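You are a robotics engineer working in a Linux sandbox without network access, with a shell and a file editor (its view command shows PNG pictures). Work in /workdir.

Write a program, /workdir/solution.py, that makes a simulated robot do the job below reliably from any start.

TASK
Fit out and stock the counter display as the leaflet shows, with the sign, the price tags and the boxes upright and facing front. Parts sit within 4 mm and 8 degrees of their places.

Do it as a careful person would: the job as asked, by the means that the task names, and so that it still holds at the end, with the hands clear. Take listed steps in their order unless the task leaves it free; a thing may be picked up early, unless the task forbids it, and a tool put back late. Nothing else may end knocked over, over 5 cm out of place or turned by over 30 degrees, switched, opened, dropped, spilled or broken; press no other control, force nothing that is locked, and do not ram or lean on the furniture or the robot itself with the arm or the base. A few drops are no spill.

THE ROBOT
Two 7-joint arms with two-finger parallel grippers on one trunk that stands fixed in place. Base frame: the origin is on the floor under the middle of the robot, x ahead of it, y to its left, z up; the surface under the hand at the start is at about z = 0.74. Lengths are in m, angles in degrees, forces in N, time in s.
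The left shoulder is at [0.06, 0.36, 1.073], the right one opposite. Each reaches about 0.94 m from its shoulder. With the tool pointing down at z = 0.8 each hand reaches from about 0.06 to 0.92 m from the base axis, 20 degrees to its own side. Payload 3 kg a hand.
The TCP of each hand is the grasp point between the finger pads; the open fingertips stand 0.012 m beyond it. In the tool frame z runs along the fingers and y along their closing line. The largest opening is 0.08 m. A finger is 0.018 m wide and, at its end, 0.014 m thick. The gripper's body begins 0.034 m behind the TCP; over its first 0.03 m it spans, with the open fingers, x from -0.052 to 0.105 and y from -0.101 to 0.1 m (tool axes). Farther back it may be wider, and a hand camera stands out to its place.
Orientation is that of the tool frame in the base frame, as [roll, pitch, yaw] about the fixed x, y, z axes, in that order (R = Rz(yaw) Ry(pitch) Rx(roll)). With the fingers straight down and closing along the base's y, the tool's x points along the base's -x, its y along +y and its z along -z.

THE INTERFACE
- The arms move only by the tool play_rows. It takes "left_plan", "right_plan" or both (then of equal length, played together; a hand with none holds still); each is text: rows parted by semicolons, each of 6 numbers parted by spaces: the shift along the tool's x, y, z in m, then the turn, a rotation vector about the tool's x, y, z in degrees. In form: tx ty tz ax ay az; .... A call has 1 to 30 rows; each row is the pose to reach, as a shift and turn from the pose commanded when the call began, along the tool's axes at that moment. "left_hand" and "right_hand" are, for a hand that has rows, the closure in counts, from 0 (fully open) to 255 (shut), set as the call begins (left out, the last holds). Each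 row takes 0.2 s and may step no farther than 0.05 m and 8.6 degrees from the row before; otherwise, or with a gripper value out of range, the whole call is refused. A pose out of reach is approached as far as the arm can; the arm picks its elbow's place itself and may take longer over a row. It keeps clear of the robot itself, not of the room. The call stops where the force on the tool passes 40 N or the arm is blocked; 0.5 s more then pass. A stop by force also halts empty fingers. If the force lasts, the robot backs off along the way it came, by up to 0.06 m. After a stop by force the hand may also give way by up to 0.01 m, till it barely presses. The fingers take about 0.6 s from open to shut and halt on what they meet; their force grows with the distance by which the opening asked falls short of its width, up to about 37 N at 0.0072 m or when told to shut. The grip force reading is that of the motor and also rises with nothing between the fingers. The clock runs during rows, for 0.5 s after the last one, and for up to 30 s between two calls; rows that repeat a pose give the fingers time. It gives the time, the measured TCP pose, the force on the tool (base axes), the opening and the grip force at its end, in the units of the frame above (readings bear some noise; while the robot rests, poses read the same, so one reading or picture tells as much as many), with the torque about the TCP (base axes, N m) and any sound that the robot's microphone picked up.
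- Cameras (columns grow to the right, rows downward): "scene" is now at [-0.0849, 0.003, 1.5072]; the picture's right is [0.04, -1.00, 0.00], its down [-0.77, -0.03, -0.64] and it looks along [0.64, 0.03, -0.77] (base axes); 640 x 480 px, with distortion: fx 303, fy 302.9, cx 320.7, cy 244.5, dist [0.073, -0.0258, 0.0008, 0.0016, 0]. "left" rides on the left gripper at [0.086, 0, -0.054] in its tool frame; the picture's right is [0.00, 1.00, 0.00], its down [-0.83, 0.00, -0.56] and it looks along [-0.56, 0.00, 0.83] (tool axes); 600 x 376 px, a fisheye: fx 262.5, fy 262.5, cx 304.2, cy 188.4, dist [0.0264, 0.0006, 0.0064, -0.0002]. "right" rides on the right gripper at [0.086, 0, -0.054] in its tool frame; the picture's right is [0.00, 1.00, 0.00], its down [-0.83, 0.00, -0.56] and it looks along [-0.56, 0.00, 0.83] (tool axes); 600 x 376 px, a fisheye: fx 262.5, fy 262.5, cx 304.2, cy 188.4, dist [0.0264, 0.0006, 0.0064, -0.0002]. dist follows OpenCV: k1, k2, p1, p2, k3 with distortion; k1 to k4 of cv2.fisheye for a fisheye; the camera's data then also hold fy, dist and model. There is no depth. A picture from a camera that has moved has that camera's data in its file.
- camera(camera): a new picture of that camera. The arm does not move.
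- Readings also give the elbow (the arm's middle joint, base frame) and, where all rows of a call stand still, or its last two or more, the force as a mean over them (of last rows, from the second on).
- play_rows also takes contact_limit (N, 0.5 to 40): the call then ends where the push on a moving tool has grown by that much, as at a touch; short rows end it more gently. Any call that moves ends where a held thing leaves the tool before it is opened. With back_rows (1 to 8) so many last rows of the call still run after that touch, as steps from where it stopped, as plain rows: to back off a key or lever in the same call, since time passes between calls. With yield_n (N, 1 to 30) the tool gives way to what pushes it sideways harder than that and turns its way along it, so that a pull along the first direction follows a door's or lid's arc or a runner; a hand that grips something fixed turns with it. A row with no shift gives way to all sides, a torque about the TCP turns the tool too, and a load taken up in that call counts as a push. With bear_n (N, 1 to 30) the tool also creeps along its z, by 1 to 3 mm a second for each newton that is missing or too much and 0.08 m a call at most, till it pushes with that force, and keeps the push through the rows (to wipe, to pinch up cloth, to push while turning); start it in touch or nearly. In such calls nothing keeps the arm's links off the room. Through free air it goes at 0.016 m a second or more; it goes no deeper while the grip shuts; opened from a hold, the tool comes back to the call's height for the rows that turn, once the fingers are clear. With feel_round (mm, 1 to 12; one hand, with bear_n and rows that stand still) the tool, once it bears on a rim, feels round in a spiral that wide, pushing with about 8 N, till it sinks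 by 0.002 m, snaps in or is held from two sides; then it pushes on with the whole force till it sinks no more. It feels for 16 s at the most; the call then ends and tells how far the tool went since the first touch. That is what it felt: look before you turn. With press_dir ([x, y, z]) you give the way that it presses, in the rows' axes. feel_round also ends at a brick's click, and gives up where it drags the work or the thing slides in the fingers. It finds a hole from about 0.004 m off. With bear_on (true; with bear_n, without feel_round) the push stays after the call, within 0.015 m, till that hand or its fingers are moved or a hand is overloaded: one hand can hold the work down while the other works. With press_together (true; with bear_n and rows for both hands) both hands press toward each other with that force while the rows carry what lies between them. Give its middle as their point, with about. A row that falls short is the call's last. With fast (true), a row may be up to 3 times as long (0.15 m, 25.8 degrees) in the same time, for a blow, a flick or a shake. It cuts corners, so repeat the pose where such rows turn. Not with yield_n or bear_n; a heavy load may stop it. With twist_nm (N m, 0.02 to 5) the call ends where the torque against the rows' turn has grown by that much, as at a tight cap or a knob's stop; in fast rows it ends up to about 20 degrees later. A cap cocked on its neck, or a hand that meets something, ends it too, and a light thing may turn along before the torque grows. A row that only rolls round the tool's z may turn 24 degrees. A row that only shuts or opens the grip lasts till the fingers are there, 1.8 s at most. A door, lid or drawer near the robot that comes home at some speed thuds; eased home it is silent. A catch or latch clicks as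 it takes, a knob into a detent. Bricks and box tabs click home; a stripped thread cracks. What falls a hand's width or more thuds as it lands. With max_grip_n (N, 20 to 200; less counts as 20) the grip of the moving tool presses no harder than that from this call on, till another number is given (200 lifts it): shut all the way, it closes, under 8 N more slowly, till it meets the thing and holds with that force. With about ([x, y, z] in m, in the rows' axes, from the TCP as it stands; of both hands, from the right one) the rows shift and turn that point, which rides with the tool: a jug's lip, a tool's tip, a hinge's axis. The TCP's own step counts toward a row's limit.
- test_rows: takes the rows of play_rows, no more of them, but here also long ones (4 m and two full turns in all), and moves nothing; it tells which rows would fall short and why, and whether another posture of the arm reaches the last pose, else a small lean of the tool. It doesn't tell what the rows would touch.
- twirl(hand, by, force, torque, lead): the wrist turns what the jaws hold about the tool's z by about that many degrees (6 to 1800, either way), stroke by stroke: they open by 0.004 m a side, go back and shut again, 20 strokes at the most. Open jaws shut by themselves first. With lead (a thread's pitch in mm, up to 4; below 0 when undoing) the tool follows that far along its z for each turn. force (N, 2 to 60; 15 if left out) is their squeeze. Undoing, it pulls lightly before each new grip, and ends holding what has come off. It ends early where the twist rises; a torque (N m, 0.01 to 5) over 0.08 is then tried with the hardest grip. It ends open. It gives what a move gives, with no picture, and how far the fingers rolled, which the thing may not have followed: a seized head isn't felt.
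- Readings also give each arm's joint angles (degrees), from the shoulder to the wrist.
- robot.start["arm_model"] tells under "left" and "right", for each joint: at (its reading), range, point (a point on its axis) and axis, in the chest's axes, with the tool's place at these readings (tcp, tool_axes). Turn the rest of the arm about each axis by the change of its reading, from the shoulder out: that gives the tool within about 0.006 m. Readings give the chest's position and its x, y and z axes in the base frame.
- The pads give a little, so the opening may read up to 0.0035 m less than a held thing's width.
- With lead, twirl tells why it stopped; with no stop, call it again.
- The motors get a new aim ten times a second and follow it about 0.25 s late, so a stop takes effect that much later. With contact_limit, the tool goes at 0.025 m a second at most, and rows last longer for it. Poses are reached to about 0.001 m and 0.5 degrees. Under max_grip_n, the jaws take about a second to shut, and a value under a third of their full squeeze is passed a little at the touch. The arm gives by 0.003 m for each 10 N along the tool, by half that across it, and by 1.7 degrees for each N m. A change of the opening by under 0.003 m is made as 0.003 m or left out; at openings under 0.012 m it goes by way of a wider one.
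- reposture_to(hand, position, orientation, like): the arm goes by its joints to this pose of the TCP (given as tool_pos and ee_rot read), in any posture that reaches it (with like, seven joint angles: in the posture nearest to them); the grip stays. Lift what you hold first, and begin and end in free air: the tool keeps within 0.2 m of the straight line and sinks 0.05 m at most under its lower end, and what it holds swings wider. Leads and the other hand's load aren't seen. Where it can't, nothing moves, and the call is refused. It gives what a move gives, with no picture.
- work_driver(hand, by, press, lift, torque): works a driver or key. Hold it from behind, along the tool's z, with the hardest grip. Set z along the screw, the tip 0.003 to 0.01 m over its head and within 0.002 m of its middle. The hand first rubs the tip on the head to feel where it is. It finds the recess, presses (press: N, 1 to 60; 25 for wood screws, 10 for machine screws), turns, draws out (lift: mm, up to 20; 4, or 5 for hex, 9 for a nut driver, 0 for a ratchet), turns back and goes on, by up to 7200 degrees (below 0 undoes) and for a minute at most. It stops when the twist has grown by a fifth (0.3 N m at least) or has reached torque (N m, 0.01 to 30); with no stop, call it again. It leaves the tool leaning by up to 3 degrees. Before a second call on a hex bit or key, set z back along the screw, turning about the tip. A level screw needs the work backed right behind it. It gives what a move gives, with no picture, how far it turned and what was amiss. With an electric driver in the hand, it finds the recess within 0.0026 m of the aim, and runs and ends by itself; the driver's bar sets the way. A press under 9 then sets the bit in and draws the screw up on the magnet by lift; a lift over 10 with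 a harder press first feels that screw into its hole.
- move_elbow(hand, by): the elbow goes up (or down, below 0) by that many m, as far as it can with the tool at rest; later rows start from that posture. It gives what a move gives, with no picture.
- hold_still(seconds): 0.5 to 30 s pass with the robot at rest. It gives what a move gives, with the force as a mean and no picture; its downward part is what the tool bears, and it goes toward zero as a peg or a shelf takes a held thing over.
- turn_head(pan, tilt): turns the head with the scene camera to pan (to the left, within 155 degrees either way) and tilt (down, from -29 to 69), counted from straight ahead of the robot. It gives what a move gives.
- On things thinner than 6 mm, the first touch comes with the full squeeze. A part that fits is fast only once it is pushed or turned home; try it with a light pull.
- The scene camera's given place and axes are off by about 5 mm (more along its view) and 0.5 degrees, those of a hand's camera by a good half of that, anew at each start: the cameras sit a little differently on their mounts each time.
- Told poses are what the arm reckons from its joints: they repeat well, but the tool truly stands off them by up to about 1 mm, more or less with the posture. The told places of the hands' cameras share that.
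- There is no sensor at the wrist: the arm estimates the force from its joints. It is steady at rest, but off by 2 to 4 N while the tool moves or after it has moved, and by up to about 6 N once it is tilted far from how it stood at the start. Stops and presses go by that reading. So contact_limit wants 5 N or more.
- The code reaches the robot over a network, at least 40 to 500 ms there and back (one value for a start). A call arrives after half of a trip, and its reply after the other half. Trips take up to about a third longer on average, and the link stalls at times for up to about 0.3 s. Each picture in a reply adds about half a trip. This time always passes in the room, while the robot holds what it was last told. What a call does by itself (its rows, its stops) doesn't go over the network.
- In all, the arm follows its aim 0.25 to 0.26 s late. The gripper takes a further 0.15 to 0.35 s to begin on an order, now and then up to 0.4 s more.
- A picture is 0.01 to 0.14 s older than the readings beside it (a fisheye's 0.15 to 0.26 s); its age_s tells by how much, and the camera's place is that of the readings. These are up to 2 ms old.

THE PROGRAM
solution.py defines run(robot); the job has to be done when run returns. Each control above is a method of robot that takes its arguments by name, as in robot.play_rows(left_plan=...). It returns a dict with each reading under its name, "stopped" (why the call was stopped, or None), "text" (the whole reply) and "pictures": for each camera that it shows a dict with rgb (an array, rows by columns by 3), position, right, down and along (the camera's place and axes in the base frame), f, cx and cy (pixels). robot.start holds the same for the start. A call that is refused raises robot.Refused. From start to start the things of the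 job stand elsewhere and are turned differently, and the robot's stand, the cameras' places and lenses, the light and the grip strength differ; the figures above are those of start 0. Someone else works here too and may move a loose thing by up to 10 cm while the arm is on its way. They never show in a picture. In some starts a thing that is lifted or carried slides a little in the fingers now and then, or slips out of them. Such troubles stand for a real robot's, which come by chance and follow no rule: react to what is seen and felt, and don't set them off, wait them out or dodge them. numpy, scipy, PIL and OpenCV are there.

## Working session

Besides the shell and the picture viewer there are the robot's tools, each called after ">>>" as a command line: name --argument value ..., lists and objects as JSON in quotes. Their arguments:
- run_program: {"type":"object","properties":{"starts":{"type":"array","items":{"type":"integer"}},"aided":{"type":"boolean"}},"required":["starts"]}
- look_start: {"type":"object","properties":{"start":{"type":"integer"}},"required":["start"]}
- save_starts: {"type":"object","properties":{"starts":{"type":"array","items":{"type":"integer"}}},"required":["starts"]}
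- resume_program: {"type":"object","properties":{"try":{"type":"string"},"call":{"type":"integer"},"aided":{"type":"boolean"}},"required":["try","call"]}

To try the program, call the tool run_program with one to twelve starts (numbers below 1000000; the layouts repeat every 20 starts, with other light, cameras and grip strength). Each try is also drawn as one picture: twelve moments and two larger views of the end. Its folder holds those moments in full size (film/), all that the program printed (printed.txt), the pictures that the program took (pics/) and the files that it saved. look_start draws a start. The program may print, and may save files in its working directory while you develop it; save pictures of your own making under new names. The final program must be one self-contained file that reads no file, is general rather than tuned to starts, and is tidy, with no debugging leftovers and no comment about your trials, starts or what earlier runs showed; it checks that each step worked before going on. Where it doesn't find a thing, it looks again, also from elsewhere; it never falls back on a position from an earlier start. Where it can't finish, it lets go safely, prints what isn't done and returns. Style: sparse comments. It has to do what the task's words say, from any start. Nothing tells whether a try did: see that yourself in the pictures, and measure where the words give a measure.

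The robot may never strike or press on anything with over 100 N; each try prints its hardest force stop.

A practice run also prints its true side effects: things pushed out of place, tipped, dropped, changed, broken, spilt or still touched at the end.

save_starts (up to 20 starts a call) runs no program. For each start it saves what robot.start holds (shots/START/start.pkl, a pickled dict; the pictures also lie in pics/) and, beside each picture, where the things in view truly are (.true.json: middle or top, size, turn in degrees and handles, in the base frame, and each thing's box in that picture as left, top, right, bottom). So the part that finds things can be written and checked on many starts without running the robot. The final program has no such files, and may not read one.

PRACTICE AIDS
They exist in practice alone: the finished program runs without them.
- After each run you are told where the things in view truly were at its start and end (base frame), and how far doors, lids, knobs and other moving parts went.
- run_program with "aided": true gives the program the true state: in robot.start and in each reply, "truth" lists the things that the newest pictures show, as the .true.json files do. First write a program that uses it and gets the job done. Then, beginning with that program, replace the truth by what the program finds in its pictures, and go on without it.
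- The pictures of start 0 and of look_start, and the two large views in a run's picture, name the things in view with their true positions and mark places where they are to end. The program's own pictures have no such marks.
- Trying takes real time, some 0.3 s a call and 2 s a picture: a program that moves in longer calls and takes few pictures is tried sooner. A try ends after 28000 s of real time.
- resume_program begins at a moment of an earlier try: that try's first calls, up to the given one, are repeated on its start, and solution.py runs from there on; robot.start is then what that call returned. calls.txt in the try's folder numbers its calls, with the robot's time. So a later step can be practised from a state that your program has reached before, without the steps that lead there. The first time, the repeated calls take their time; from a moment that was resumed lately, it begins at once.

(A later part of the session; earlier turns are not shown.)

```bash
cd /workdir && cat src/p6_job.py
```

```text
# ---------------------------------------------------------------- the job

# Where a hand holds a thing up, and where the other hand then looks at it from the side.
SHOW = {hand: shift(0.42, s * 0.13, 1.16) @ DOWN for hand, s in zip(HANDS, (1, -1))}
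PEER = {hand: shift(0.42, s * 0.06, 1.17) @ turn('z', -s * 90) @ turn('y', -40) @ DOWN for hand, s in zip(HANDS, (1, -1))}
# By how many mm a thing that sits well in its slot or cradle may seem to be off.
PLAY = {'plate': np.array([1.5, 1.5, 0]), 'roll': np.array([0, 1.5, 0.5]), 'box': np.zeros(3)}
DITHERS = [shift(y=y * MM) for y in (0, 1.5, -1.5, 3, -3)]


class DisplayMoved(Setback):
    pass


class Stuck(Exception):
    """The job can't go on."""


def withdrawn(tool, distance):
    """The tool moved up along its finger pads."""
    return shift(*distance * unit(np.array([0, 0, 1]) - tool[2, 1] * tool[:3, 1])) @ tool


class Carry:
    """One thing, from the fingers' closing on it till they let go."""

    def __init__(self, room, grasp):
        self.room, self.body, self.grasp = room, room.body, grasp
        self.hand, self.thing, self.kind = grasp.hand, grasp.thing, grasp.thing.kind
        self.clear, self.dithers = lift_height(self.kind) + 8 * MM, cycle(DITHERS)
        self.display = room.display
        self.body.grip(self.hand, 0)
        self.body.arms[self.hand].squeeze = max(self.body.reading[self.hand + '_grasp_force'], 15)
        self.grip = inv(self.thing.pose) @ self.body.tool(self.hand)
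        self.across = abs(grasp.pick[:3, 1]).argmax()
        self.grip[self.across, 3] = grasp.pick[self.across, 3]
        self.first_grip, self.first_view = self.grip, self.body.look(self.hand)
        dev('gripped', room, self.first_view, self.thing, self.grip)  #DEV

    @property
    def held(self):
        return self.body.opening(self.hand) > 0.8 * self.kind.half[1]

    @property
    def pose(self):
        return self.body.tool(self.hand) @ inv(self.grip)

    def check(self):
        if not self.held:
            raise Setback('the fingers are empty')

    def headroom(self, tool):
        """How high over this pose the thing is clear even if it has slid down, as far as the arm reaches."""
        heights = self.clear + np.array([45, 30, 15]) * MM
        return next((h for h in heights if self.body.reaches(self.hand, raised(tool, h))), self.clear)

    def rise(self):
        tool = self.body.tool(self.hand)
        self.body.line(self.hand, raised(tool, self.headroom(tool)))
        self.check()

    def bring(self, tool):
        """Carries the thing through free air, leaving room for it to slide."""
        load = Solid(inv(self.grip) @ shift(z=-12 * MM), np.array(self.kind.half) + [0, 0, 12 * MM])
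        if self.kind.form == 'roll':
            load = load._replace(pose=inv(self.body.tool(self.hand)) @ raised(level(self.pose), -12 * MM))
        self.body.travel(self.hand, tool, self.room.obstacles(self.thing), load)
        self.check()

    def watch(self):
        """Takes a picture and notes how the thing now sits in the fingers."""
        view = self.body.look(self.hand)
        self.check()
        if self.across == 0:
            fit = fit_thing([view], Thing(self.kind, self.pose), [], spread(0.5, 2, 2, 3, 0.5, 0.5), (9, 6, 4, 3, 2))
            dev('shown', self.room, view, Thing(self.kind, self.pose), fit)  #DEV
            if fit.support > 0.7:
                self.grip = inv(fit.pose) @ view.tool
        elif self.kind.form == 'plate':
            self.grip = fit_held_plate(view, self.kind, self.grip, spread(4, 1, 0.7, 0.3, 0.7, 0.3))
        else:
            move, match = slide(self.first_view, view, self.kind, self.first_grip)
            dev('slide', self.room, move, match)  #DEV
            if match > 0.6 and differ(np.eye(4), move, 1.5, 1.5):
                self.grip = self.first_grip @ inv(move)
        dev('watch', self.room, view, self.thing, self.grip)  #DEV
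        return view

    def show(self):
        """Holds the thing up for the other hand's camera, to see how it sits in the fingers."""
        body, looker = self.body, other(self.hand)
        self.bring(SHOW[self.hand])
        hand = placed(body.tool(self.hand), hand_solids(body.opening(self.hand)))
        body.travel(looker, PEER[looker], self.room.obstacles(self.thing) + hand)
        starts = [shift(x * MM, 0, z * MM) @ turn('y', pitch) for x, z, pitch in product((0, -9, 9), (0, -9, -18, -27), (0, -9, 9))]
        view = body.look(looker)
        fit = refit([view], Thing(self.kind, self.pose), hand, spread(6, 0.3, 6, 0, 6, 0), starts[1:])
        dev('shown', self.room, view, Thing(self.kind, self.pose), fit)  #DEV
        if fit.support > 0.5:
            self.grip = inv(fit.pose) @ body.tool(self.hand)
            self.first_grip, self.first_view = self.grip, body.look(self.hand)
        self.room.park(looker)

    def sight(self, target):
        """The target as a new picture shows it, if it lies on the display."""
        room = self.room
        if not room.on_display(target):
            return target
        view = self.watch()
        ends = apply(target, np.outer((-1, 1), [self.kind.half[0], 0, 0]) - [0, 0, self.kind.half[2]])
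        blockers = [t.solid for t in room.things if t is not self.thing]
        blockers.append(Solid(self.pose, np.array(self.kind.half) + 2 * MM))
        fit = fit_display(view, room.display, blockers, ends[(ends @ view.tool[:3, 0]).argmax()])
        dev('sight', room, fit)  #DEV
        if fit.support < 0.3:
            if room.steady:
                return target
            raise DisplayMoved('the display is not where it was')
        room.display = room.display @ nudge(offset(room.display, fit.pose) * [0.1, 0.1, 0, 0, 0, 0.1])
        return blend(target, fit.pose @ inv(self.display) @ target, 1 if self.kind.form == 'plate' else 0.6)

    def hover(self, target, height):
        self.body.settle(self.hand, raised(target @ self.grip, height))

    def lower(self, target, height, limit=7):
        """Creeps down till the thing is so high over target; tells how far short a touch stopped it."""
        stride = 2.5 * MM if self.kind.form == 'plate' else 4 * MM
        short = self.body.feel(self.hand, raised(target @ self.grip, height), limit, stride)
        dev('down', self.room, self.hand, self.thing, short)  #DEV
        self.check()
        return short

    def hook(self, aim, rim):
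        """Dips one corner of a plate into the slot, slides it to the slot's end and levels it; tells whether it dipped."""
        dip = tipped(self.kind, 1, 3.5 * MM / self.kind.half[0] / DEG)
        self.lower(aim @ shift(-3.5 * MM) @ dip, rim + 4 * MM, 10)
        if self.lower(aim @ shift(-3.5 * MM) @ dip, rim - 5 * MM, 10) > 3 * MM:
            return False
        self.lower(aim @ shift(2 * MM) @ dip, rim - 5 * MM, 10)
        self.lower(aim @ shift(2 * MM), rim - 6 * MM, 10)
        return True

    def insert(self, aim, target):
        """Lowers a plate into its slot, corner first if need be; tells how far short it ended."""
        rim = self.clear - 20 * MM
        if self.lower(aim, rim + 6 * MM) > 3 * MM:
            return self.clear
        for straight in [False] if self.kind == SIGN else [True, False, False, False]:
            aim, short = self.sight(target) @ (np.eye(4) if straight else next(self.dithers)), rim
            self.hover(aim, rim + 6 * MM)
            if straight or self.hook(aim, rim):
                short = self.lower(aim, -2 * MM, 10)
                if short > 4.5 * MM:
                    short = self.lower(aim, -2 * MM, 18)
            if not rim - 3 * MM < short < rim + 4.5 * MM:
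                break
            self.body.line(self.hand, raised(self.body.tool(self.hand), 8 * MM))
        return short

    def deliver(self, target):
        """Takes the thing from where it is to target; if it won't go down there, looks at the grip and tries again."""
        if not self.held or abs(self.body.opening(self.hand) - 2 * self.kind.half[self.across]) > 8 * MM:
            raise Setback('the fingers missed it')
        for attempt in range(3):
            self.rise()
            if attempt and self.across:
                self.show()
            elif self.kind.form != 'plate' or self.across == 0:
                self.watch()
            height = self.headroom(target @ self.grip)
            self.bring(raised(target @ self.grip, height))
            aim = self.sight(target)
            self.hover(aim, height)
            short = self.insert(aim, target) if self.kind.form == 'plate' else self.lower(aim, -0.5 * MM)
            if short < (12 if attempt else 6) * MM:
                return
        raise Setback('it does not go into its place')

    def let_go(self, opening):
        self.body.grip(self.hand, opening)
        dev('open', self.room, self.hand, self.thing)  #DEV
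        self.body.line(self.hand, withdrawn(self.body.tool(self.hand), 35 * MM), stride=0.008)

    def put_back(self):
        """Returns the thing to where it came from, or else sets it down where it is."""
        if differ(self.pose, self.thing.pose, 2, 10):
            try:
                self.deliver(self.thing.pose)
            except Setback:
                self.body.feel(self.hand, raised(self.body.tool(self.hand), footing(self.kind) - self.pose[2, 3]), 12)
        self.let_go(self.grasp.wide)


class Job:
    def __init__(self, robot):
        self.steps, self.done, self.errors, self.emptied = leaflet_steps(), {}, {}, []
        self.failed, self.way, self.outlooks = [], None, {}
        self.body = Body(robot)
        self.room = Room(self.body, [place.kind for place in self.steps])

    def spare(self, kind):
        return [t for t in self.room.things if t.kind == kind and t not in self.done.values()]

    def stock(self, kind):
        """The things to choose from; a stray one on the display comes first, then one that lies askew."""
        things = self.spare(kind)
        strays = [t for t in things if self.room.on_display(t.pose)]
        strays += [t for t in things if t.overturned or t.pose[2, 2] < np.cos(10 * DEG)]
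        return strays[:1] or things

    def stopovers(self, thing):
        """Free spots for changing hands or grips: a front cradle, an emptied slot, or a tray to stand a box on end."""
        kind, poses = thing.kind, []
        if thing.overturned:
            for spot, yaw, end in product([t for t in self.emptied if t.kind == BOX], range(0, 360, 90), (90, -90)):
                poses.append(raised(spot.pose, BOX.half[0] - BOX.half[2]) @ turn('z', yaw) @ turn('y', end))
        elif self.room.on_display(thing.pose):
            return []
        elif kind.form == 'plate':
            poses = [t.pose for t in self.emptied if t.kind.half == kind.half]
        else:
            poses = [self.room.display @ seat_pose(kind, x, LOWER[0] - 31, LOWER[1]) for x in (-BAY, BAY)]
        return [pose for pose in poses if not any(overlap(Thing(kind, pose), t) for t in self.room.things if t is not thing)]

    def plan(self, place):
        """A grasp and the move's goal: the place, or a stopover from which the place is easier to serve."""
        room, arms, kind = self.room, self.body.arms, place.kind
        if not self.spare(kind) and not room.search(kind):
            raise Stuck(f'the {kind.name} was not found')
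        things, goal = self.stock(kind), room.display @ place.pose
        grasp = None if things[0].overturned else choose_grasp(arms, things, goal, room.obstacles, self.failed)
        cost, via = grasp.cost if grasp else RULED_OUT, goal
        for pose in self.stopovers(things[0]):
            first = cost > 13 and choose_grasp(arms, things, pose, room.obstacles, self.failed)
            there = Thing(kind, pose @ turn('x', things[0].overturned))
            second = first and choose_grasp(arms, [there], goal, lambda _: room.obstacles(first.thing))
            if second and max(first.cost, second.cost) + 3 < cost:
                grasp, cost, via = first, max(first.cost, second.cost) + 3, pose
        if not grasp or (kind.form == 'roll' and cost > 13 and not differ(goal, things[0].pose, 8, 180)):
            raise Setback('no hand can take it there')
        return grasp, via

    def approach(self, place):
        """Brings the open fingers just over a thing for this place, once it is seen to be there."""
        room, body, grasp, doubted = self.room, self.body, None, False
        for _ in range(6):
            if not grasp:
                grasp, goal = self.plan(place)
                dev('grasp', room, place, grasp, goal)  #DEV
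            hand, thing, self.way = grasp.hand, grasp.thing, (grasp.hand, grasp.side)
            planned, overturned = thing.pose, thing.overturned
            there = thing.on_end or room.confirm(thing, [hand], twist(planned @ grasp.pick))
            if not there or differ(planned, thing.pose, 6, 4) or thing.overturned != overturned:
                grasp, doubted = None, False
                continue
            above = withdrawn(thing.pose @ grasp.pick, thing.kind.half[2] - grasp.pick[2, 3] + 30 * MM)
            body.grip(hand, grasp.wide)
            room.go(hand, above)
            body.settle(hand, above)
            fit = fit_thing([body.look(hand)], thing, room.blockers(thing), spread(1.5, 2, 0.3, 0, 0, 1), (10, 7, 4, 3, 2))
            dev('near', room, None, thing, fit)  #DEV
            if thing.kind.form == 'roll' and fit.ends > 0.85:
                miss = offset(thing.pose, fit.pose)[0]
                thing.pose = thing.pose @ shift(miss - np.clip(miss, -1 * MM, 1 * MM))
            if doubted or (fit.support > 0.42 and fit.ends > 0.3 and not differ(thing.pose, fit.pose, 4, 3)):
                return grasp, goal
            doubted = True
        raise Setback('it is not where it was seen')

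    def move(self, place):
        """Carries a thing to this place, or to a stopover on the way."""
        room, body = self.room, self.body
        grasp, goal = self.approach(place)
        hand, thing = grasp.hand, grasp.thing
        above, tool = body.tool(hand), thing.pose @ grasp.pick
        if body.feel(hand, tool, 7, 4 * MM) > 3 * MM:
            body.line(hand, above)
            raise Setback('the fingers met something')
        body.settle(hand, tool)
        if not room.on_display(thing.pose) and not differ(thing.pose, level(thing.pose), 1, 2):
            self.emptied.append(Thing(thing.kind, thing.pose))
        self.outlooks[place.name] = [hand], twist(goal @ grasp.grip)
        carry, target = Carry(room, grasp), grasp.release @ grasp.grip @ inv(grasp.pick)
        try:
            carry.deliver(target)
        except Setback as setback:
            dev('note', room, 'CARRY', str(setback))  #DEV
            body.call('hold_still', seconds=1)
            if carry.held:
                carry.put_back()
            else:
                lost = carry.pose
                carry.let_go(grasp.slack)
                if norm((lost - goal)[:2, 3]) < 0.04:
                    thing.pose = goal
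                else:
                    room.recover(thing, lost)
            raise
        thing.pose, thing.overturned = goal @ turn('x', thing.overturned), 0
        carry.let_go(grasp.slack)

    def drag(self, thing, move, aside=0):
        """Presses on a thing with the fingertips and makes this move with them; tells whether that could be done."""
        room, body = self.room, self.body
        spots = [(0.03 * abs(x), level(thing.pose) @ shift(x * MM, aside, thing.kind.half[2])) for x in range(-45, 46, 9)]
        press = choose_touch(body.arms, spots, SPAN, room.obstacles(thing))
        if not press:
            return False
        hand, tool = press
        body.grip(hand, SPAN)
        room.go(hand, raised(tool, 25 * MM))
        body.settle(hand, raised(tool, 25 * MM))
        down = body.feel(hand, raised(tool, -4 * MM), 6) < 14 * MM
        if down:
            goal = move @ body.tool(hand)
            body.play(hand, [body.tool(hand)], bear_n=8)
            for _ in range(2):
                goal[2, 3] = body.tool(hand)[2, 3]
                body.play(hand, paced([body.tool(hand), goal], 2 * MM, 1.5 * DEG), bear_n=8)
        body.line(hand, raised(body.tool(hand), 30 * MM))
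        return down

    def make_room(self, kind):
        """Rolls or drags a loose thing away from a neighbour that leaves the fingers no room; tells whether it did."""
        room, core = self.room, [Solid(np.eye(4), np.array(kind.half) * [0.8, 1, 1])]
        loose = [t for t in self.spare(kind) if kind.form != 'plate' and not room.on_display(t.pose) and not t.on_end]
        row, options = [t.pose[:3, 3] for t in loose + self.emptied if t.kind == kind], []
        for thing, step in product(loose, (-12 * MM, 12 * MM)):
            poses = np.array([thing.pose, level(thing.pose) @ shift(y=step)])
            gap, new_gap = clearance(poses, core, [t.solid for t in room.things if t is not thing])
            if gap < 20 * MM and new_gap > gap + 6 * MM:
                options.append((norm(poses[1, :3, 3] - np.mean(row, 0)), thing, step, poses[1]))
        if not options:
            return False
        _, thing, step, goal = min(options, key=lambda option: option[0])
        rolls = kind.form == 'roll'  # then it goes half as far as the fingertips
        dev('note', room, 'MAKEROOM', step / MM, vs_truth(kind, thing.pose))  #DEV
        if not self.drag(thing, shift(*goal[:3, 1] * step * (1 + rolls)), -step / 2 * rolls):
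            return False
        thing.pose = goal
        return room.confirm(thing, HANDS, 0)

    def straighten(self, box, place):
        """Drags a box to its place; tells whether that could be done."""
        foot = shift(z=-BOX.half[2])
        here, there = level(box.pose @ foot), level(self.room.display @ place.pose @ foot)
        way = offset(here, there) * [1, 1, 0, 1, 1, 1]
        if 'top' in place.name:  # lengthwise it would take the box under it along
            way[0] = 0
        dev('note', self.room, 'STRAIGHTEN', fmt(way / UN))  #DEV
        if not differ(np.eye(4), nudge(way), 1.6, 2) or not self.drag(box, here @ nudge(way) @ inv(here)):
            return False
        box.pose = here @ nudge(0.8 * way) @ inv(foot)
        box.pose[2, 3] = there[2, 3] + BOX.half[2]
        return True

    def push_in(self, roll, place):
        """Pushes a roll that lies too far out along its cradle; tells whether that could be tried."""
        room, body = self.room, self.body
        outward = room.display @ place.pose @ turn('z', 180 * (place.pose[0, 3] < 0))
        excess = apply(inv(outward), roll.pose[:3, 3])[0]
        spot = outward @ shift(roll.kind.half[0] + 14 * MM, 0, 11.5 * MM)
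        push = 'top' not in place.name and excess > 2 * MM and choose_touch(body.arms, [(0, spot)], 0, room.obstacles(roll))
        if not push:
            return False
        hand, tool = push
        start = shift(*outward[:3, 0] * (excess + 5 * MM)) @ tool
        dev('note', room, 'PUSH', hand, excess / MM)  #DEV
        body.grip(hand, 0)
        room.go(hand, raised(start, 25 * MM))
        body.settle(hand, raised(start, 25 * MM))
        if body.feel(hand, start, 7) < 2 * MM:
            body.feel(hand, tool, 10, 1.5 * MM)
            body.line(hand, start)
            roll.pose = shift(*outward[:3, 0] * -excess) @ roll.pose
        body.line(hand, raised(start, 30 * MM))
        return True

    def inspect(self, place):
        """Takes a close look at this place; tells what thing is in it and by about how many mm it is off."""
        seat, kind = self.room.display @ place.pose, place.kind
        for thing in self.spare(kind):
            if overlap(thing, Thing(kind, seat)):
                if not self.room.confirm(thing, *self.outlooks.get(place.name, (HANDS, 0))):
                    raise Setback('it is not where it was put')
                thing.pose = max((thing.pose @ turn('z', flip) for flip in flips(kind)), key=lambda T: T[:3, 0] @ seat[:3, 0])
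                error = offset(seat, thing.pose)
                dev('note', self.room, 'off', fmt(error / UN), vs_truth(kind, seat))  #DEV
                play = PLAY[kind.form] * MM
                error[:3] -= error[:3].clip(-play, play)
                return thing, max(norm(error[:3]) / MM, 0.6 * norm(error[3:]) / DEG, abs(thing.overturned))
        return None, np.inf

    def sort_out(self, kind, setback):
        """Finds out how things stand after a setback, and parts things that lie too close together."""
        if isinstance(setback, DisplayMoved):
            self.room.find_display()
        self.room.review(self.stock(kind))
        with suppress(Setback):
            for _ in range(3):
                if not self.make_room(kind):
                    break

    def fulfil(self, place):
        """Sees to it that the place is well filled, asking a little less of later attempts."""
        self.done.pop(place.name, None)
        self.failed, touches = [], [3.0, 2.7, 2.4] * (place.kind.form != 'plate')
        touch_up = self.straighten if place.kind == BOX else self.push_in
        for tolerance in (3.2, 3.2, 3.2, 3.2, 4, 4, 4, 4, 4, 8):
            try:
                thing, error = self.inspect(place)
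                if touches and touches[-1] < error < 18 and touch_up(thing, place):
                    touches.pop()
                elif error > tolerance:
                    self.move(place)
                else:
                    self.done[place.name], self.errors[place.name] = thing, error
                    return
            except Setback as setback:
                print(f'{place.name}: {setback}')
                dev('note', self.room, 'SETBACK', str(setback))  #DEV
                self.failed.append(self.way)
                self.sort_out(place.kind, setback)
        raise Stuck(f'gave up on the {place.name}')

    def work(self):
        """Follows the leaflet. What may have been nudged is checked again before it is covered, or at the end."""
        self.room.survey()
        places = {place.name: place for place in self.steps}
        for place in self.steps:
            self.fulfil(place)
            if place.name == 'box, front':
                self.fulfil(places['box, back'])
        for place in self.steps[:-1]:
            if 'top' in place.name:
                self.fulfil(place)


def run(robot):
    job = Job(robot)
    try:
        job.work()
    except (Setback, Stuck) as reason:
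        print('Stopping:', reason)
    for hand in HANDS:
        with suppress(Setback):
            job.room.park(hand)
    left = [place.name for place in job.steps if place.name not in job.done or job.errors[place.name] > 4]
    print('Not done: ' + '; '.join(left) if left else 'The display is fitted out and stocked.')
```

>>> run_program --starts '[220,221,222,223,224,225,226,227,228,229,234,239]' --aided true

```text
start 220: the program ran to its end; ended at 1685 s after 739 calls; force stops 0; side effects: none; picture: runs/050_start220/film.png
truly, at the start (base frame, m): counter display middle [0.699, -0.027, 0.797], turned 1.0 degrees; white price tag middle [0.353, -0.029, 0.779], turned -93.0 degrees; red price tag middle [0.366, 0.19, 0.779], turned -93.0 degrees; yellow price tag middle [0.347, -0.139, 0.779], turned -93.0 degrees; green price tag middle [0.359, 0.08, 0.779], turned -93.0 degrees; shelf divider middle [0.424, 0.197, 0.784], turned -93.0 degrees; shelf divider middle [0.404, -0.152, 0.784], turned -93.0 degrees; header sign middle [0.414, 0.022, 0.825], turned -93.0 degrees; mini cling film roll middle [0.412, 0.37, 0.767], turned 2.0 degrees; mini cling film roll middle [0.413, 0.458, 0.767], turned -2.0 degrees; mini cling film roll middle [0.413, 0.546, 0.767], turned 1.0 degrees; mini cling film box middle [0.637, 0.349, 0.766], turned 1.0 degrees; mini cling film box middle [0.637, 0.424, 0.766], turned -1.0 degrees; mini cling film box middle [0.638, 0.499, 0.766], turned 0.0 degrees; mini cling film box middle [0.638, 0.574, 0.766], turned -2.0 degrees; snack bag roll middle [0.418, -0.309, 0.767], turned -177.0 degrees
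truly, at the end (base frame, m): counter display middle [0.698, -0.026, 0.797], turned 1.0 degrees; white price tag middle [0.588, -0.174, 0.777], turned 1.0 degrees; red price tag middle [0.814, -0.17, 0.777], turned 1.0 degrees; yellow price tag middle [0.586, -0.026, 0.838], turned 1.0 degrees; green price tag middle [0.811, -0.022, 0.838], turned 0.0 degrees; shelf divider middle [0.699, -0.098, 0.798], turned 91.0 degrees; shelf divider middle [0.697, 0.049, 0.859], turned -89.0 degrees; header sign middle [0.696, 0.123, 0.9], turned 1.0 degrees; mini cling film roll middle [0.588, -0.069, 0.787], turned -179.0 degrees; mini cling film roll middle [0.589, -0.133, 0.787], turned -179.0 degrees; mini cling film roll middle [0.589, -0.101, 0.821], turned 1.0 degrees; mini cling film box middle [0.584, 0.078, 0.847], turned 2.0 degrees; mini cling film box middle [0.584, 0.077, 0.892], turned 1.0 degrees; mini cling film box middle [0.587, 0.015, 0.892], turned 2.0 degrees; mini cling film box middle [0.586, 0.015, 0.847], turned 1.0 degrees; snack bag roll middle [0.812, -0.065, 0.787], turned 1.0 degrees
The display is fitted out and stocked.

start 221: the program ran to its end; ended at 1414 s after 732 calls; force stops 0; side effects: none; picture: runs/050_start221/film.png
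truly, at the start (base frame, m): counter display middle [0.605, 0.03, 0.797], turned -95.0 degrees; white price tag middle [0.304, -0.023, 0.779], turned -92.0 degrees; red price tag middle [0.313, 0.196, 0.779], turned -92.0 degrees; yellow price tag middle [0.3, -0.133, 0.779], turned -92.0 degrees; green price tag middle [0.309, 0.087, 0.779], turned -92.0 degrees; shelf divider middle [0.371, 0.204, 0.784], turned -92.0 degrees; shelf divider middle [0.357, -0.146, 0.784], turned -92.0 degrees; header sign middle [0.364, 0.029, 0.825], turned -92.0 degrees; mini cling film roll middle [0.432, 0.364, 0.767], turned 2.0 degrees; mini cling film roll middle [0.432, 0.452, 0.767], turned -2.0 degrees; mini cling film roll middle [0.432, 0.54, 0.767], turned 1.0 degrees; mini cling film box middle [0.657, 0.343, 0.766], turned 1.0 degrees; mini cling film box middle [0.657, 0.418, 0.766], turned -1.0 degrees; mini cling film box middle [0.657, 0.493, 0.766], turned 0.0 degrees; mini cling film box middle [0.657, 0.568, 0.766], turned -2.0 degrees; snack bag roll middle [0.513, -0.305, 0.767], turned -176.0 degrees
truly, at the end (base frame, m): counter display middle [0.605, 0.03, 0.797], turned -95.0 degrees; white price tag middle [0.468, 0.154, 0.777], turned -94.0 degrees; red price tag middle [0.45, -0.07, 0.777], turned -95.0 degrees; yellow price tag middle [0.616, 0.143, 0.838], turned -95.0 degrees; green price tag middle [0.597, -0.082, 0.838], turned -95.0 degrees; shelf divider middle [0.532, 0.036, 0.798], turned -5.0 degrees; shelf divider middle [0.679, 0.024, 0.859], turned -4.0 degrees; header sign middle [0.752, 0.018, 0.9], turned -95.0 degrees; mini cling film roll middle [0.573, 0.146, 0.787], turned -95.0 degrees; mini cling film roll middle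 [0.509, 0.15, 0.787], turned 85.0 degrees; mini cling film roll middle [0.541, 0.149, 0.82], turned -95.0 degrees; mini cling film box middle [0.658, 0.14, 0.847], turned -94.0 degrees; mini cling film box middle [0.719, 0.133, 0.892], turned -94.0 degrees; mini cling film box middle [0.657, 0.139, 0.892], turned -95.0 degrees; mini cling film box middle [0.72, 0.134, 0.847], turned -95.0 degrees; snack bag roll middle [0.555, -0.078, 0.787], turned -95.0 degrees
The display is fitted out and stocked.

start 222: the program ran to its end; ended at 1532 s after 700 calls; force stops 0; side effects: none; picture: runs/050_start222/film.png
truly, at the start (base frame, m): counter display middle [0.611, 0.172, 0.797], turned -91.0 degrees; white price tag middle [0.335, 0.139, 0.779], turned -91.0 degrees; red price tag middle [0.339, 0.359, 0.779], turned -91.0 degrees; yellow price tag middle [0.333, 0.029, 0.779], turned -91.0 degrees; green price tag middle [0.337, 0.249, 0.779], turned -91.0 degrees; shelf divider middle [0.398, 0.368, 0.784], turned -91.0 degrees; shelf divider middle [0.391, 0.018, 0.784], turned -91.0 degrees; header sign middle [0.394, 0.193, 0.825], turned -91.0 degrees; mini cling film roll middle [0.437, 0.518, 0.767], turned 2.0 degrees; mini cling film roll middle [0.437, 0.606, 0.767], turned -2.0 degrees; mini cling film roll middle [0.436, 0.694, 0.767], turned 1.0 degrees; mini cling film box middle [0.662, 0.499, 0.766], turned 1.0 degrees; mini cling film box middle [0.662, 0.574, 0.766], turned -1.0 degrees; mini cling film box middle [0.661, 0.649, 0.766], turned 1.0 degrees; mini cling film box middle [0.661, 0.724, 0.766], turned -1.0 degrees; snack bag roll middle [0.459, -0.159, 0.767], turned -179.0 degrees
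truly, at the end (base frame, m): counter display middle [0.612, 0.172, 0.797], turned -92.0 degrees; white price tag middle [0.469, 0.289, 0.777], turned -92.0 degrees; red price tag middle [0.462, 0.063, 0.777], turned -92.0 degrees; yellow price tag middle [0.616, 0.285, 0.838], turned -92.0 degrees; green price tag middle [0.61, 0.059, 0.838], turned -92.0 degrees; shelf divider middle [0.687, 0.17, 0.859], turned -2.0 degrees; shelf divider middle [0.538, 0.174, 0.798], turned 179.0 degrees; header sign middle [0.758, 0.167, 0.9], turned -92.0 degrees; mini cling film roll middle [0.541, 0.287, 0.821], turned -92.0 degrees; mini cling film roll middle [0.51, 0.287, 0.787], turned 88.0 degrees; mini cling film roll middle [0.573, 0.285, 0.787], turned -92.0 degrees; mini cling film box middle [0.66, 0.284, 0.892], turned -91.0 degrees; mini cling film box middle [0.659, 0.283, 0.847], turned -91.0 degrees; mini cling film box middle [0.721, 0.281, 0.892], turned -91.0 degrees; snack bag roll middle [0.567, 0.061, 0.787], turned -92.0 degrees; snack bag roll middle [0.535, 0.061, 0.821], turned 88.0 degrees
The display is fitted out and stocked.

start 223: the program ran to its end; ended at 1306 s after 670 calls; force stops 0; side effects: none; picture: runs/050_start223/film.png
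truly, at the start (base frame, m): counter display middle [0.675, 0.076, 0.797], turned -90.0 degrees; white price tag middle [0.371, 0.005, 0.779], turned -94.0 degrees; red price tag middle [0.385, 0.224, 0.779], turned -94.0 degrees; yellow price tag middle [0.364, -0.105, 0.779], turned -94.0 degrees; green price tag middle [0.378, 0.115, 0.779], turned -94.0 degrees; shelf divider middle [0.443, 0.231, 0.784], turned -94.0 degrees; shelf divider middle [0.421, -0.119, 0.784], turned -94.0 degrees; header sign middle [0.432, 0.056, 0.825], turned -94.0 degrees; mini cling film roll middle [0.47, 0.405, 0.767], turned 6.0 degrees; mini cling film roll middle [0.465, 0.492, 0.767], turned 2.0 degrees; mini cling film roll middle [0.459, 0.58, 0.767], turned 5.0 degrees; mini cling film box middle [0.696, 0.398, 0.766], turned 5.0 degrees; mini cling film box middle [0.691, 0.473, 0.766], turned 3.0 degrees; mini cling film box middle [0.687, 0.548, 0.766], turned 4.0 degrees; mini cling film box middle [0.682, 0.623, 0.766], turned 2.0 degrees; snack bag roll middle [0.529, -0.272, 0.767], turned -178.0 degrees
truly, at the end (base frame, m): counter display middle [0.675, 0.076, 0.797], turned -90.0 degrees; white price tag middle [0.528, 0.189, 0.777], turned -90.0 degrees; red price tag middle [0.529, -0.036, 0.777], turned -90.0 degrees; yellow price tag middle [0.677, 0.189, 0.838], turned -90.0 degrees; green price tag middle [0.678, -0.036, 0.838], turned -90.0 degrees; shelf divider middle [0.75, 0.077, 0.859], turned 0.0 degrees; shelf divider middle [0.602, 0.076, 0.798], turned -179.0 degrees; header sign middle [0.822, 0.076, 0.9], turned -90.0 degrees; mini cling film roll middle [0.569, 0.188, 0.787], turned 90.0 degrees; mini cling film roll middle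 [0.601, 0.188, 0.821], turned 90.0 degrees; mini cling film roll middle [0.633, 0.19, 0.787], turned -90.0 degrees; mini cling film box middle [0.719, 0.19, 0.892], turned -90.0 degrees; mini cling film box middle [0.718, 0.189, 0.847], turned -90.0 degrees; mini cling film box middle [0.781, 0.188, 0.892], turned -90.0 degrees; snack bag roll middle [0.634, -0.036, 0.787], turned -90.0 degrees; snack bag roll middle [0.602, -0.036, 0.821], turned -90.0 degrees
The display is fitted out and stocked.

start 224: the program ran to its end; ended at 1483 s after 706 calls; force stops 0; side effects: none; picture: runs/050_start224/film.png
truly, at the start (base frame, m): counter display middle [0.58, 0.059, 0.797], turned -90.0 degrees; white price tag middle [0.314, 0.022, 0.779], turned -88.0 degrees; red price tag middle [0.305, 0.241, 0.779], turned -88.0 degrees; yellow price tag middle [0.319, -0.088, 0.779], turned -88.0 degrees; green price tag middle [0.31, 0.131, 0.779], turned -88.0 degrees; shelf divider middle [0.363, 0.254, 0.784], turned -88.0 degrees; shelf divider middle [0.377, -0.096, 0.784], turned -88.0 degrees; header sign middle [0.37, 0.079, 0.825], turned -88.0 degrees; mini cling film roll middle [0.41, 0.409, 0.767], turned 4.0 degrees; mini cling film roll middle [0.407, 0.497, 0.767], turned 0.0 degrees; mini cling film roll middle [0.404, 0.585, 0.767], turned 3.0 degrees; mini cling film box middle [0.636, 0.397, 0.766], turned 3.0 degrees; mini cling film box middle [0.633, 0.472, 0.766], turned 1.0 degrees; mini cling film box middle [0.63, 0.547, 0.766], turned 3.0 degrees; mini cling film box middle [0.627, 0.622, 0.766], turned 1.0 degrees; snack bag roll middle [0.4, -0.256, 0.767], turned -177.0 degrees
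truly, at the end (base frame, m): counter display middle [0.58, 0.06, 0.797], turned -90.0 degrees; white price tag middle [0.434, 0.172, 0.777], turned -90.0 degrees; red price tag middle [0.435, -0.054, 0.777], turned -90.0 degrees; yellow price tag middle [0.582, 0.172, 0.838], turned -90.0 degrees; green price tag middle [0.583, -0.053, 0.838], turned -90.0 degrees; shelf divider middle [0.508, 0.059, 0.798], turned 1.0 degrees; shelf divider middle [0.656, 0.06, 0.859], turned 0.0 degrees; header sign middle [0.727, 0.06, 0.9], turned -90.0 degrees; mini cling film roll middle [0.538, 0.171, 0.787], turned 90.0 degrees; mini cling film roll middle [0.506, 0.172, 0.821], turned -90.0 degrees; mini cling film roll middle [0.474, 0.172, 0.787], turned -90.0 degrees; mini cling film box middle [0.625, 0.172, 0.892], turned -89.0 degrees; mini cling film box middle [0.624, 0.172, 0.847], turned -89.0 degrees; mini cling film box middle [0.686, 0.172, 0.892], turned -89.0 degrees; snack bag roll middle [0.476, -0.053, 0.787], turned 90.0 degrees; snack bag roll middle [0.539, -0.054, 0.787], turned 90.0 degrees
The display is fitted out and stocked.

start 225: the program ran to its end; ended at 1348 s after 705 calls; force stops 0; side effects: none; picture: runs/050_start225/film.png
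truly, at the start (base frame, m): counter display middle [0.578, 0.053, 0.797], turned -91.0 degrees; white price tag middle [0.316, -0.004, 0.779], turned -88.0 degrees; red price tag middle [0.309, 0.216, 0.779], turned -88.0 degrees; yellow price tag middle [0.319, -0.114, 0.779], turned -88.0 degrees; green price tag middle [0.312, 0.106, 0.779], turned -88.0 degrees; shelf divider middle [0.367, 0.227, 0.784], turned -88.0 degrees; shelf divider middle [0.378, -0.122, 0.784], turned -88.0 degrees; header sign middle [0.372, 0.053, 0.825], turned -88.0 degrees; mini cling film roll middle [0.414, 0.41, 0.767], turned 0.0 degrees; mini cling film roll middle [0.417, 0.498, 0.767], turned -4.0 degrees; mini cling film roll middle [0.42, 0.585, 0.767], turned -1.0 degrees; mini cling film box middle [0.639, 0.382, 0.766], turned -1.0 degrees; mini cling film box middle [0.641, 0.457, 0.766], turned -3.0 degrees; mini cling film box middle [0.644, 0.532, 0.766], turned -1.0 degrees; mini cling film box middle [0.646, 0.607, 0.766], turned -3.0 degrees; snack bag roll middle [0.452, -0.284, 0.767], turned -178.0 degrees
truly, at the end (base frame, m): counter display middle [0.578, 0.053, 0.797], turned -91.0 degrees; white price tag middle [0.434, 0.17, 0.777], turned -91.0 degrees; red price tag middle [0.429, -0.055, 0.777], turned -91.0 degrees; yellow price tag middle [0.582, 0.165, 0.838], turned -91.0 degrees; green price tag middle [0.577, -0.059, 0.838], turned -91.0 degrees; shelf divider middle [0.504, 0.055, 0.798], turned -1.0 degrees; shelf divider middle [0.653, 0.052, 0.859], turned 179.0 degrees; header sign middle [0.725, 0.049, 0.9], turned -91.0 degrees; mini cling film roll middle [0.538, 0.168, 0.787], turned 89.0 degrees; mini cling film roll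 middle [0.475, 0.168, 0.787], turned 89.0 degrees; mini cling film roll middle [0.507, 0.168, 0.821], turned -91.0 degrees; mini cling film box middle [0.624, 0.165, 0.892], turned -91.0 degrees; mini cling film box middle [0.625, 0.165, 0.847], turned -91.0 degrees; mini cling film box middle [0.686, 0.163, 0.892], turned -91.0 degrees; snack bag roll middle [0.533, -0.059, 0.787], turned -91.0 degrees; snack bag roll middle [0.47, -0.056, 0.787], turned 89.0 degrees
The display is fitted out and stocked.

start 226: the program ran to its end; ended at 1294 s after 680 calls; force stops 0; side effects: none; picture: runs/050_start226/film.png
truly, at the start (base frame, m): counter display middle [0.584, 0.145, 0.797], turned -90.0 degrees; white price tag middle [0.314, 0.073, 0.779], turned -90.0 degrees; red price tag middle [0.314, 0.293, 0.779], turned -90.0 degrees; yellow price tag middle [0.314, -0.037, 0.779], turned -90.0 degrees; green price tag middle [0.314, 0.183, 0.779], turned -90.0 degrees; shelf divider middle [0.372, 0.303, 0.784], turned -90.0 degrees; shelf divider middle [0.372, -0.047, 0.784], turned -90.0 degrees; header sign middle [0.372, 0.128, 0.825], turned -90.0 degrees; mini cling film roll middle [0.412, 0.467, 0.767], turned 0.0 degrees; mini cling film roll middle [0.415, 0.555, 0.767], turned -4.0 degrees; mini cling film roll middle [0.417, 0.643, 0.767], turned -1.0 degrees; mini cling film box middle [0.636, 0.44, 0.766], turned -1.0 degrees; mini cling film box middle [0.639, 0.515, 0.766], turned -3.0 degrees; mini cling film box middle [0.641, 0.59, 0.766], turned -1.0 degrees; mini cling film box middle [0.643, 0.665, 0.766], turned -3.0 degrees; snack bag roll middle [0.428, -0.205, 0.767], turned 178.0 degrees
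truly, at the end (base frame, m): counter display middle [0.584, 0.145, 0.797], turned -90.0 degrees; white price tag middle [0.438, 0.258, 0.777], turned -90.0 degrees; red price tag middle [0.437, 0.033, 0.777], turned -90.0 degrees; yellow price tag middle [0.586, 0.257, 0.838], turned -90.0 degrees; green price tag middle [0.585, 0.031, 0.838], turned -90.0 degrees; shelf divider middle [0.51, 0.145, 0.798], turned 0.0 degrees; shelf divider middle [0.658, 0.144, 0.859], turned 180.0 degrees; header sign middle [0.729, 0.143, 0.9], turned -90.0 degrees; mini cling film roll middle [0.511, 0.257, 0.82], turned -90.0 degrees; mini cling film roll middle [0.48, 0.257, 0.787], turned -90.0 degrees; mini cling film roll middle [0.543, 0.257, 0.787], turned -90.0 degrees; mini cling film box middle [0.628, 0.256, 0.892], turned -90.0 degrees; mini cling film box middle [0.627, 0.256, 0.847], turned -90.0 degrees; mini cling film box middle [0.691, 0.254, 0.892], turned -90.0 degrees; mini cling film box middle [0.69, 0.256, 0.847], turned -90.0 degrees; snack bag roll middle [0.542, 0.031, 0.787], turned 90.0 degrees
The display is fitted out and stocked.

start 227: the program ran to its end; ended at 1739 s after 809 calls; force stops 0; side effects: none; picture: runs/050_start227/film.png
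truly, at the start (base frame, m): counter display middle [0.741, 0.135, 0.797], turned 2.0 degrees; white price tag middle [0.305, 0.07, 0.779], turned -89.0 degrees; red price tag middle [0.302, 0.29, 0.779], turned -89.0 degrees; yellow price tag middle [0.306, -0.04, 0.779], turned -89.0 degrees; green price tag middle [0.303, 0.18, 0.779], turned -89.0 degrees; shelf divider middle [0.36, 0.301, 0.784], turned -89.0 degrees; shelf divider middle [0.364, -0.049, 0.784], turned -89.0 degrees; header sign middle [0.362, 0.126, 0.825], turned -89.0 degrees; mini cling film roll middle [0.401, 0.456, 0.767], turned 1.0 degrees; mini cling film roll middle [0.403, 0.544, 0.767], turned -3.0 degrees; mini cling film roll middle [0.405, 0.632, 0.767], turned 0.0 degrees; mini cling film box middle [0.626, 0.43, 0.766], turned 0.0 degrees; mini cling film box middle [0.627, 0.505, 0.766], turned -2.0 degrees; mini cling film box middle [0.629, 0.58, 0.766], turned -1.0 degrees; mini cling film box middle [0.631, 0.655, 0.766], turned -3.0 degrees; snack bag roll middle [0.467, -0.212, 0.767], turned -177.0 degrees
truly, at the end (base frame, m): counter display middle [0.74, 0.136, 0.797], turned 2.0 degrees; white price tag middle [0.632, -0.015, 0.777], turned 2.0 degrees; red price tag middle [0.859, -0.007, 0.777], turned 2.0 degrees; yellow price tag middle [0.628, 0.133, 0.838], turned 2.0 degrees; green price tag middle [0.853, 0.142, 0.838], turned 2.0 degrees; shelf divider middle [0.738, 0.21, 0.859], turned 92.0 degrees; shelf divider middle [0.743, 0.062, 0.798], turned -88.0 degrees; header sign middle [0.736, 0.283, 0.9], turned 2.0 degrees; mini cling film roll middle [0.629, 0.058, 0.821], turned -178.0 degrees; mini cling film roll middle [0.631, 0.027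, 0.787], turned 2.0 degrees; mini cling film roll middle [0.63, 0.09, 0.787], turned 2.0 degrees; mini cling film box middle [0.624, 0.237, 0.847], turned 2.0 degrees; mini cling film box middle [0.627, 0.175, 0.847], turned 2.0 degrees; mini cling film box middle [0.624, 0.237, 0.892], turned 2.0 degrees; mini cling film box middle [0.626, 0.176, 0.892], turned 2.0 degrees; snack bag roll middle [0.854, 0.098, 0.787], turned -178.0 degrees
The display is fitted out and stocked.

start 228: the program ran to its end; ended at 1722 s after 735 calls; force stops 0; side effects: none; picture: runs/050_start228/film.png
truly, at the start (base frame, m): counter display middle [0.723, 0.112, 0.797], turned -8.0 degrees; white price tag middle [0.355, 0.069, 0.779], turned -91.0 degrees; red price tag middle [0.358, 0.289, 0.779], turned -91.0 degrees; yellow price tag middle [0.353, -0.041, 0.779], turned -91.0 degrees; green price tag middle [0.356, 0.179, 0.779], turned -91.0 degrees; shelf divider middle [0.416, 0.298, 0.784], turned -91.0 degrees; shelf divider middle [0.411, -0.052, 0.784], turned -91.0 degrees; header sign middle [0.414, 0.123, 0.825], turned -91.0 degrees; mini cling film roll middle [0.43, 0.453, 0.767], turned 4.0 degrees; mini cling film roll middle [0.426, 0.54, 0.767], turned 0.0 degrees; mini cling film roll middle [0.422, 0.628, 0.767], turned 3.0 degrees; mini cling film box middle [0.655, 0.442, 0.766], turned 3.0 degrees; mini cling film box middle [0.652, 0.517, 0.766], turned 1.0 degrees; mini cling film box middle [0.649, 0.592, 0.766], turned 3.0 degrees; mini cling film box middle [0.645, 0.667, 0.766], turned 1.0 degrees; snack bag roll middle [0.416, -0.204, 0.767], turned -180.0 degrees
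truly, at the end (base frame, m): counter display middle [0.723, 0.113, 0.797], turned -8.0 degrees; white price tag middle [0.59, -0.015, 0.777], turned -8.0 degrees; red price tag middle [0.812, -0.048, 0.777], turned -9.0 degrees; yellow price tag middle [0.612, 0.131, 0.838], turned -8.0 degrees; green price tag middle [0.834, 0.099, 0.838], turned -8.0 degrees; shelf divider middle [0.734, 0.187, 0.859], turned -98.0 degrees; shelf divider middle [0.712, 0.041, 0.798], turned -98.0 degrees; header sign middle [0.745, 0.259, 0.9], turned -8.0 degrees; mini cling film roll middle [0.606, 0.088, 0.787], turned 172.0 degrees; mini cling film roll middle [0.602, 0.056, 0.82], turned -8.0 degrees; mini cling film roll middle [0.597, 0.025, 0.787], turned -8.0 degrees; mini cling film box middle [0.627, 0.233, 0.847], turned -8.0 degrees; mini cling film box middle [0.627, 0.232, 0.892], turned -8.0 degrees; mini cling film box middle [0.618, 0.173, 0.892], turned -8.0 degrees; mini cling film box middle [0.618, 0.172, 0.847], turned -9.0 degrees; snack bag roll middle [0.82, -0.008, 0.787], turned -8.0 degrees
The display is fitted out and stocked.

start 229: the program ran to its end; ended at 1348 s after 677 calls; force stops 0; side effects: none; picture: runs/050_start229/film.png
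truly, at the start (base frame, m): counter display middle [0.631, 0.111, 0.797], turned -90.0 degrees; white price tag middle [0.367, 0.069, 0.779], turned -90.0 degrees; red price tag middle [0.368, 0.289, 0.779], turned -90.0 degrees; yellow price tag middle [0.367, -0.041, 0.779], turned -90.0 degrees; green price tag middle [0.368, 0.179, 0.779], turned -90.0 degrees; shelf divider middle [0.426, 0.298, 0.784], turned -90.0 degrees; shelf divider middle [0.425, -0.052, 0.784], turned -90.0 degrees; header sign middle [0.425, 0.123, 0.825], turned -90.0 degrees; mini cling film roll middle [0.464, 0.45, 0.767], turned 3.0 degrees; mini cling film roll middle [0.462, 0.538, 0.767], turned -1.0 degrees; mini cling film roll middle [0.46, 0.626, 0.767], turned 2.0 degrees; mini cling film box middle [0.689, 0.433, 0.766], turned 2.0 degrees; mini cling film box middle [0.688, 0.508, 0.766], turned 0.0 degrees; mini cling film box middle [0.686, 0.583, 0.766], turned 2.0 degrees; mini cling film box middle [0.685, 0.658, 0.766], turned 0.0 degrees; snack bag roll middle [0.499, -0.198, 0.767], turned -178.0 degrees
truly, at the end (base frame, m): counter display middle [0.631, 0.111, 0.797], turned -90.0 degrees; white price tag middle [0.485, 0.223, 0.777], turned -90.0 degrees; red price tag middle [0.485, -0.002, 0.777], turned -90.0 degrees; yellow price tag middle [0.633, 0.224, 0.838], turned -90.0 degrees; green price tag middle [0.633, -0.002, 0.838], turned -90.0 degrees; shelf divider middle [0.706, 0.111, 0.859], turned 180.0 degrees; shelf divider middle [0.558, 0.111, 0.798], turned 180.0 degrees; header sign middle [0.778, 0.11, 0.9], turned -90.0 degrees; mini cling film roll middle [0.558, 0.223, 0.82], turned -90.0 degrees; mini cling film roll middle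 [0.526, 0.223, 0.787], turned -90.0 degrees; mini cling film roll middle [0.59, 0.224, 0.787], turned -90.0 degrees; mini cling film box middle [0.675, 0.224, 0.892], turned -90.0 degrees; mini cling film box middle [0.675, 0.222, 0.847], turned -90.0 degrees; mini cling film box middle [0.737, 0.224, 0.892], turned -90.0 degrees; mini cling film box middle [0.736, 0.222, 0.847], turned -90.0 degrees; snack bag roll middle [0.526, 0.0, 0.787], turned -90.0 degrees
The display is fitted out and stocked.

start 234: the program ran to its end; ended at 1533 s after 718 calls; force stops 0; side effects: none; picture: runs/050_start234/film.png
truly, at the start (base frame, m): counter display middle [0.69, 0.01, 0.797], turned -91.0 degrees; white price tag middle [0.431, -0.029, 0.779], turned -90.0 degrees; red price tag middle [0.431, 0.191, 0.779], turned -90.0 degrees; yellow price tag middle [0.431, -0.139, 0.779], turned -90.0 degrees; green price tag middle [0.431, 0.081, 0.779], turned -90.0 degrees; shelf divider middle [0.489, 0.201, 0.784], turned -90.0 degrees; shelf divider middle [0.489, -0.149, 0.784], turned -90.0 degrees; header sign middle [0.489, 0.026, 0.825], turned -90.0 degrees; mini cling film roll middle [0.515, 0.365, 0.767], turned 1.0 degrees; mini cling film roll middle [0.517, 0.453, 0.767], turned -3.0 degrees; mini cling film roll middle [0.518, 0.541, 0.767], turned 0.0 degrees; mini cling film box middle [0.74, 0.341, 0.766], turned 0.0 degrees; mini cling film box middle [0.741, 0.416, 0.766], turned -2.0 degrees; mini cling film box middle [0.743, 0.491, 0.766], turned 0.0 degrees; mini cling film box middle [0.744, 0.566, 0.766], turned -2.0 degrees; snack bag roll middle [0.528, -0.3, 0.767], turned -179.0 degrees
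truly, at the end (base frame, m): counter display middle [0.69, 0.01, 0.797], turned -91.0 degrees; white price tag middle [0.546, 0.125, 0.777], turned -91.0 degrees; red price tag middle [0.542, -0.1, 0.777], turned -91.0 degrees; yellow price tag middle [0.693, 0.122, 0.838], turned -91.0 degrees; green price tag middle [0.69, -0.103, 0.838], turned -91.0 degrees; shelf divider middle [0.764, 0.008, 0.859], turned -1.0 degrees; shelf divider middle [0.618, 0.011, 0.798], turned 179.0 degrees; header sign middle [0.837, 0.008, 0.9], turned -91.0 degrees; mini cling film roll middle [0.619, 0.123, 0.82], turned -91.0 degrees; mini cling film roll middle [0.587, 0.124, 0.787], turned -91.0 degrees; mini cling film roll middle [0.65, 0.124, 0.787], turned -91.0 degrees; mini cling film box middle [0.736, 0.121, 0.892], turned -91.0 degrees; mini cling film box middle [0.736, 0.123, 0.847], turned -91.0 degrees; mini cling film box middle [0.799, 0.12, 0.892], turned -91.0 degrees; snack bag roll middle [0.584, -0.101, 0.787], turned -91.0 degrees; snack bag roll middle [0.615, -0.101, 0.821], turned 89.0 degrees
The display is fitted out and stocked.

start 239: the program ran to its end; ended at 1714 s after 725 calls; force stops 0; side effects: none; picture: runs/050_start239/film.png
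truly, at the start (base frame, m): counter display middle [0.706, 0.05, 0.797], turned -91.0 degrees; white price tag middle [0.433, -0.024, 0.779], turned -83.0 degrees; red price tag middle [0.408, 0.194, 0.779], turned -83.0 degrees; yellow price tag middle [0.446, -0.134, 0.779], turned -83.0 degrees; green price tag middle [0.421, 0.085, 0.779], turned -83.0 degrees; shelf divider middle [0.465, 0.211, 0.784], turned -83.0 degrees; shelf divider middle [0.505, -0.137, 0.784], turned -83.0 degrees; header sign middle [0.485, 0.037, 0.825], turned -83.0 degrees; mini cling film roll middle [0.515, 0.374, 0.767], turned 2.0 degrees; mini cling film roll middle [0.515, 0.462, 0.767], turned -2.0 degrees; mini cling film roll middle [0.515, 0.55, 0.767], turned 1.0 degrees; mini cling film box middle [0.74, 0.354, 0.766], turned 1.0 degrees; mini cling film box middle [0.74, 0.429, 0.766], turned -1.0 degrees; mini cling film box middle [0.74, 0.504, 0.766], turned 1.0 degrees; mini cling film box middle [0.74, 0.579, 0.766], turned -1.0 degrees; snack bag roll middle [0.566, -0.327, 0.767], turned -179.0 degrees
truly, at the end (base frame, m): counter display middle [0.706, 0.05, 0.797], turned -91.0 degrees; white price tag middle [0.561, 0.165, 0.777], turned -91.0 degrees; red price tag middle [0.558, -0.061, 0.777], turned -91.0 degrees; yellow price tag middle [0.709, 0.163, 0.838], turned -91.0 degrees; green price tag middle [0.706, -0.063, 0.838], turned -91.0 degrees; shelf divider middle [0.781, 0.049, 0.859], turned 179.0 degrees; shelf divider middle [0.632, 0.051, 0.798], turned 179.0 degrees; header sign middle [0.853, 0.047, 0.9], turned -91.0 degrees; mini cling film roll middle [0.602, 0.164, 0.787], turned -91.0 degrees; mini cling film roll middle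 [0.634, 0.163, 0.82], turned -91.0 degrees; mini cling film roll middle [0.665, 0.163, 0.787], turned -91.0 degrees; mini cling film box middle [0.753, 0.163, 0.892], turned -90.0 degrees; mini cling film box middle [0.813, 0.161, 0.892], turned -91.0 degrees; mini cling film box middle [0.751, 0.162, 0.847], turned -91.0 degrees; snack bag roll middle [0.663, -0.061, 0.787], turned -91.0 degrees; snack bag roll middle [0.631, -0.06, 0.82], turned -91.0 degrees
The display is fitted out and stocked.
```

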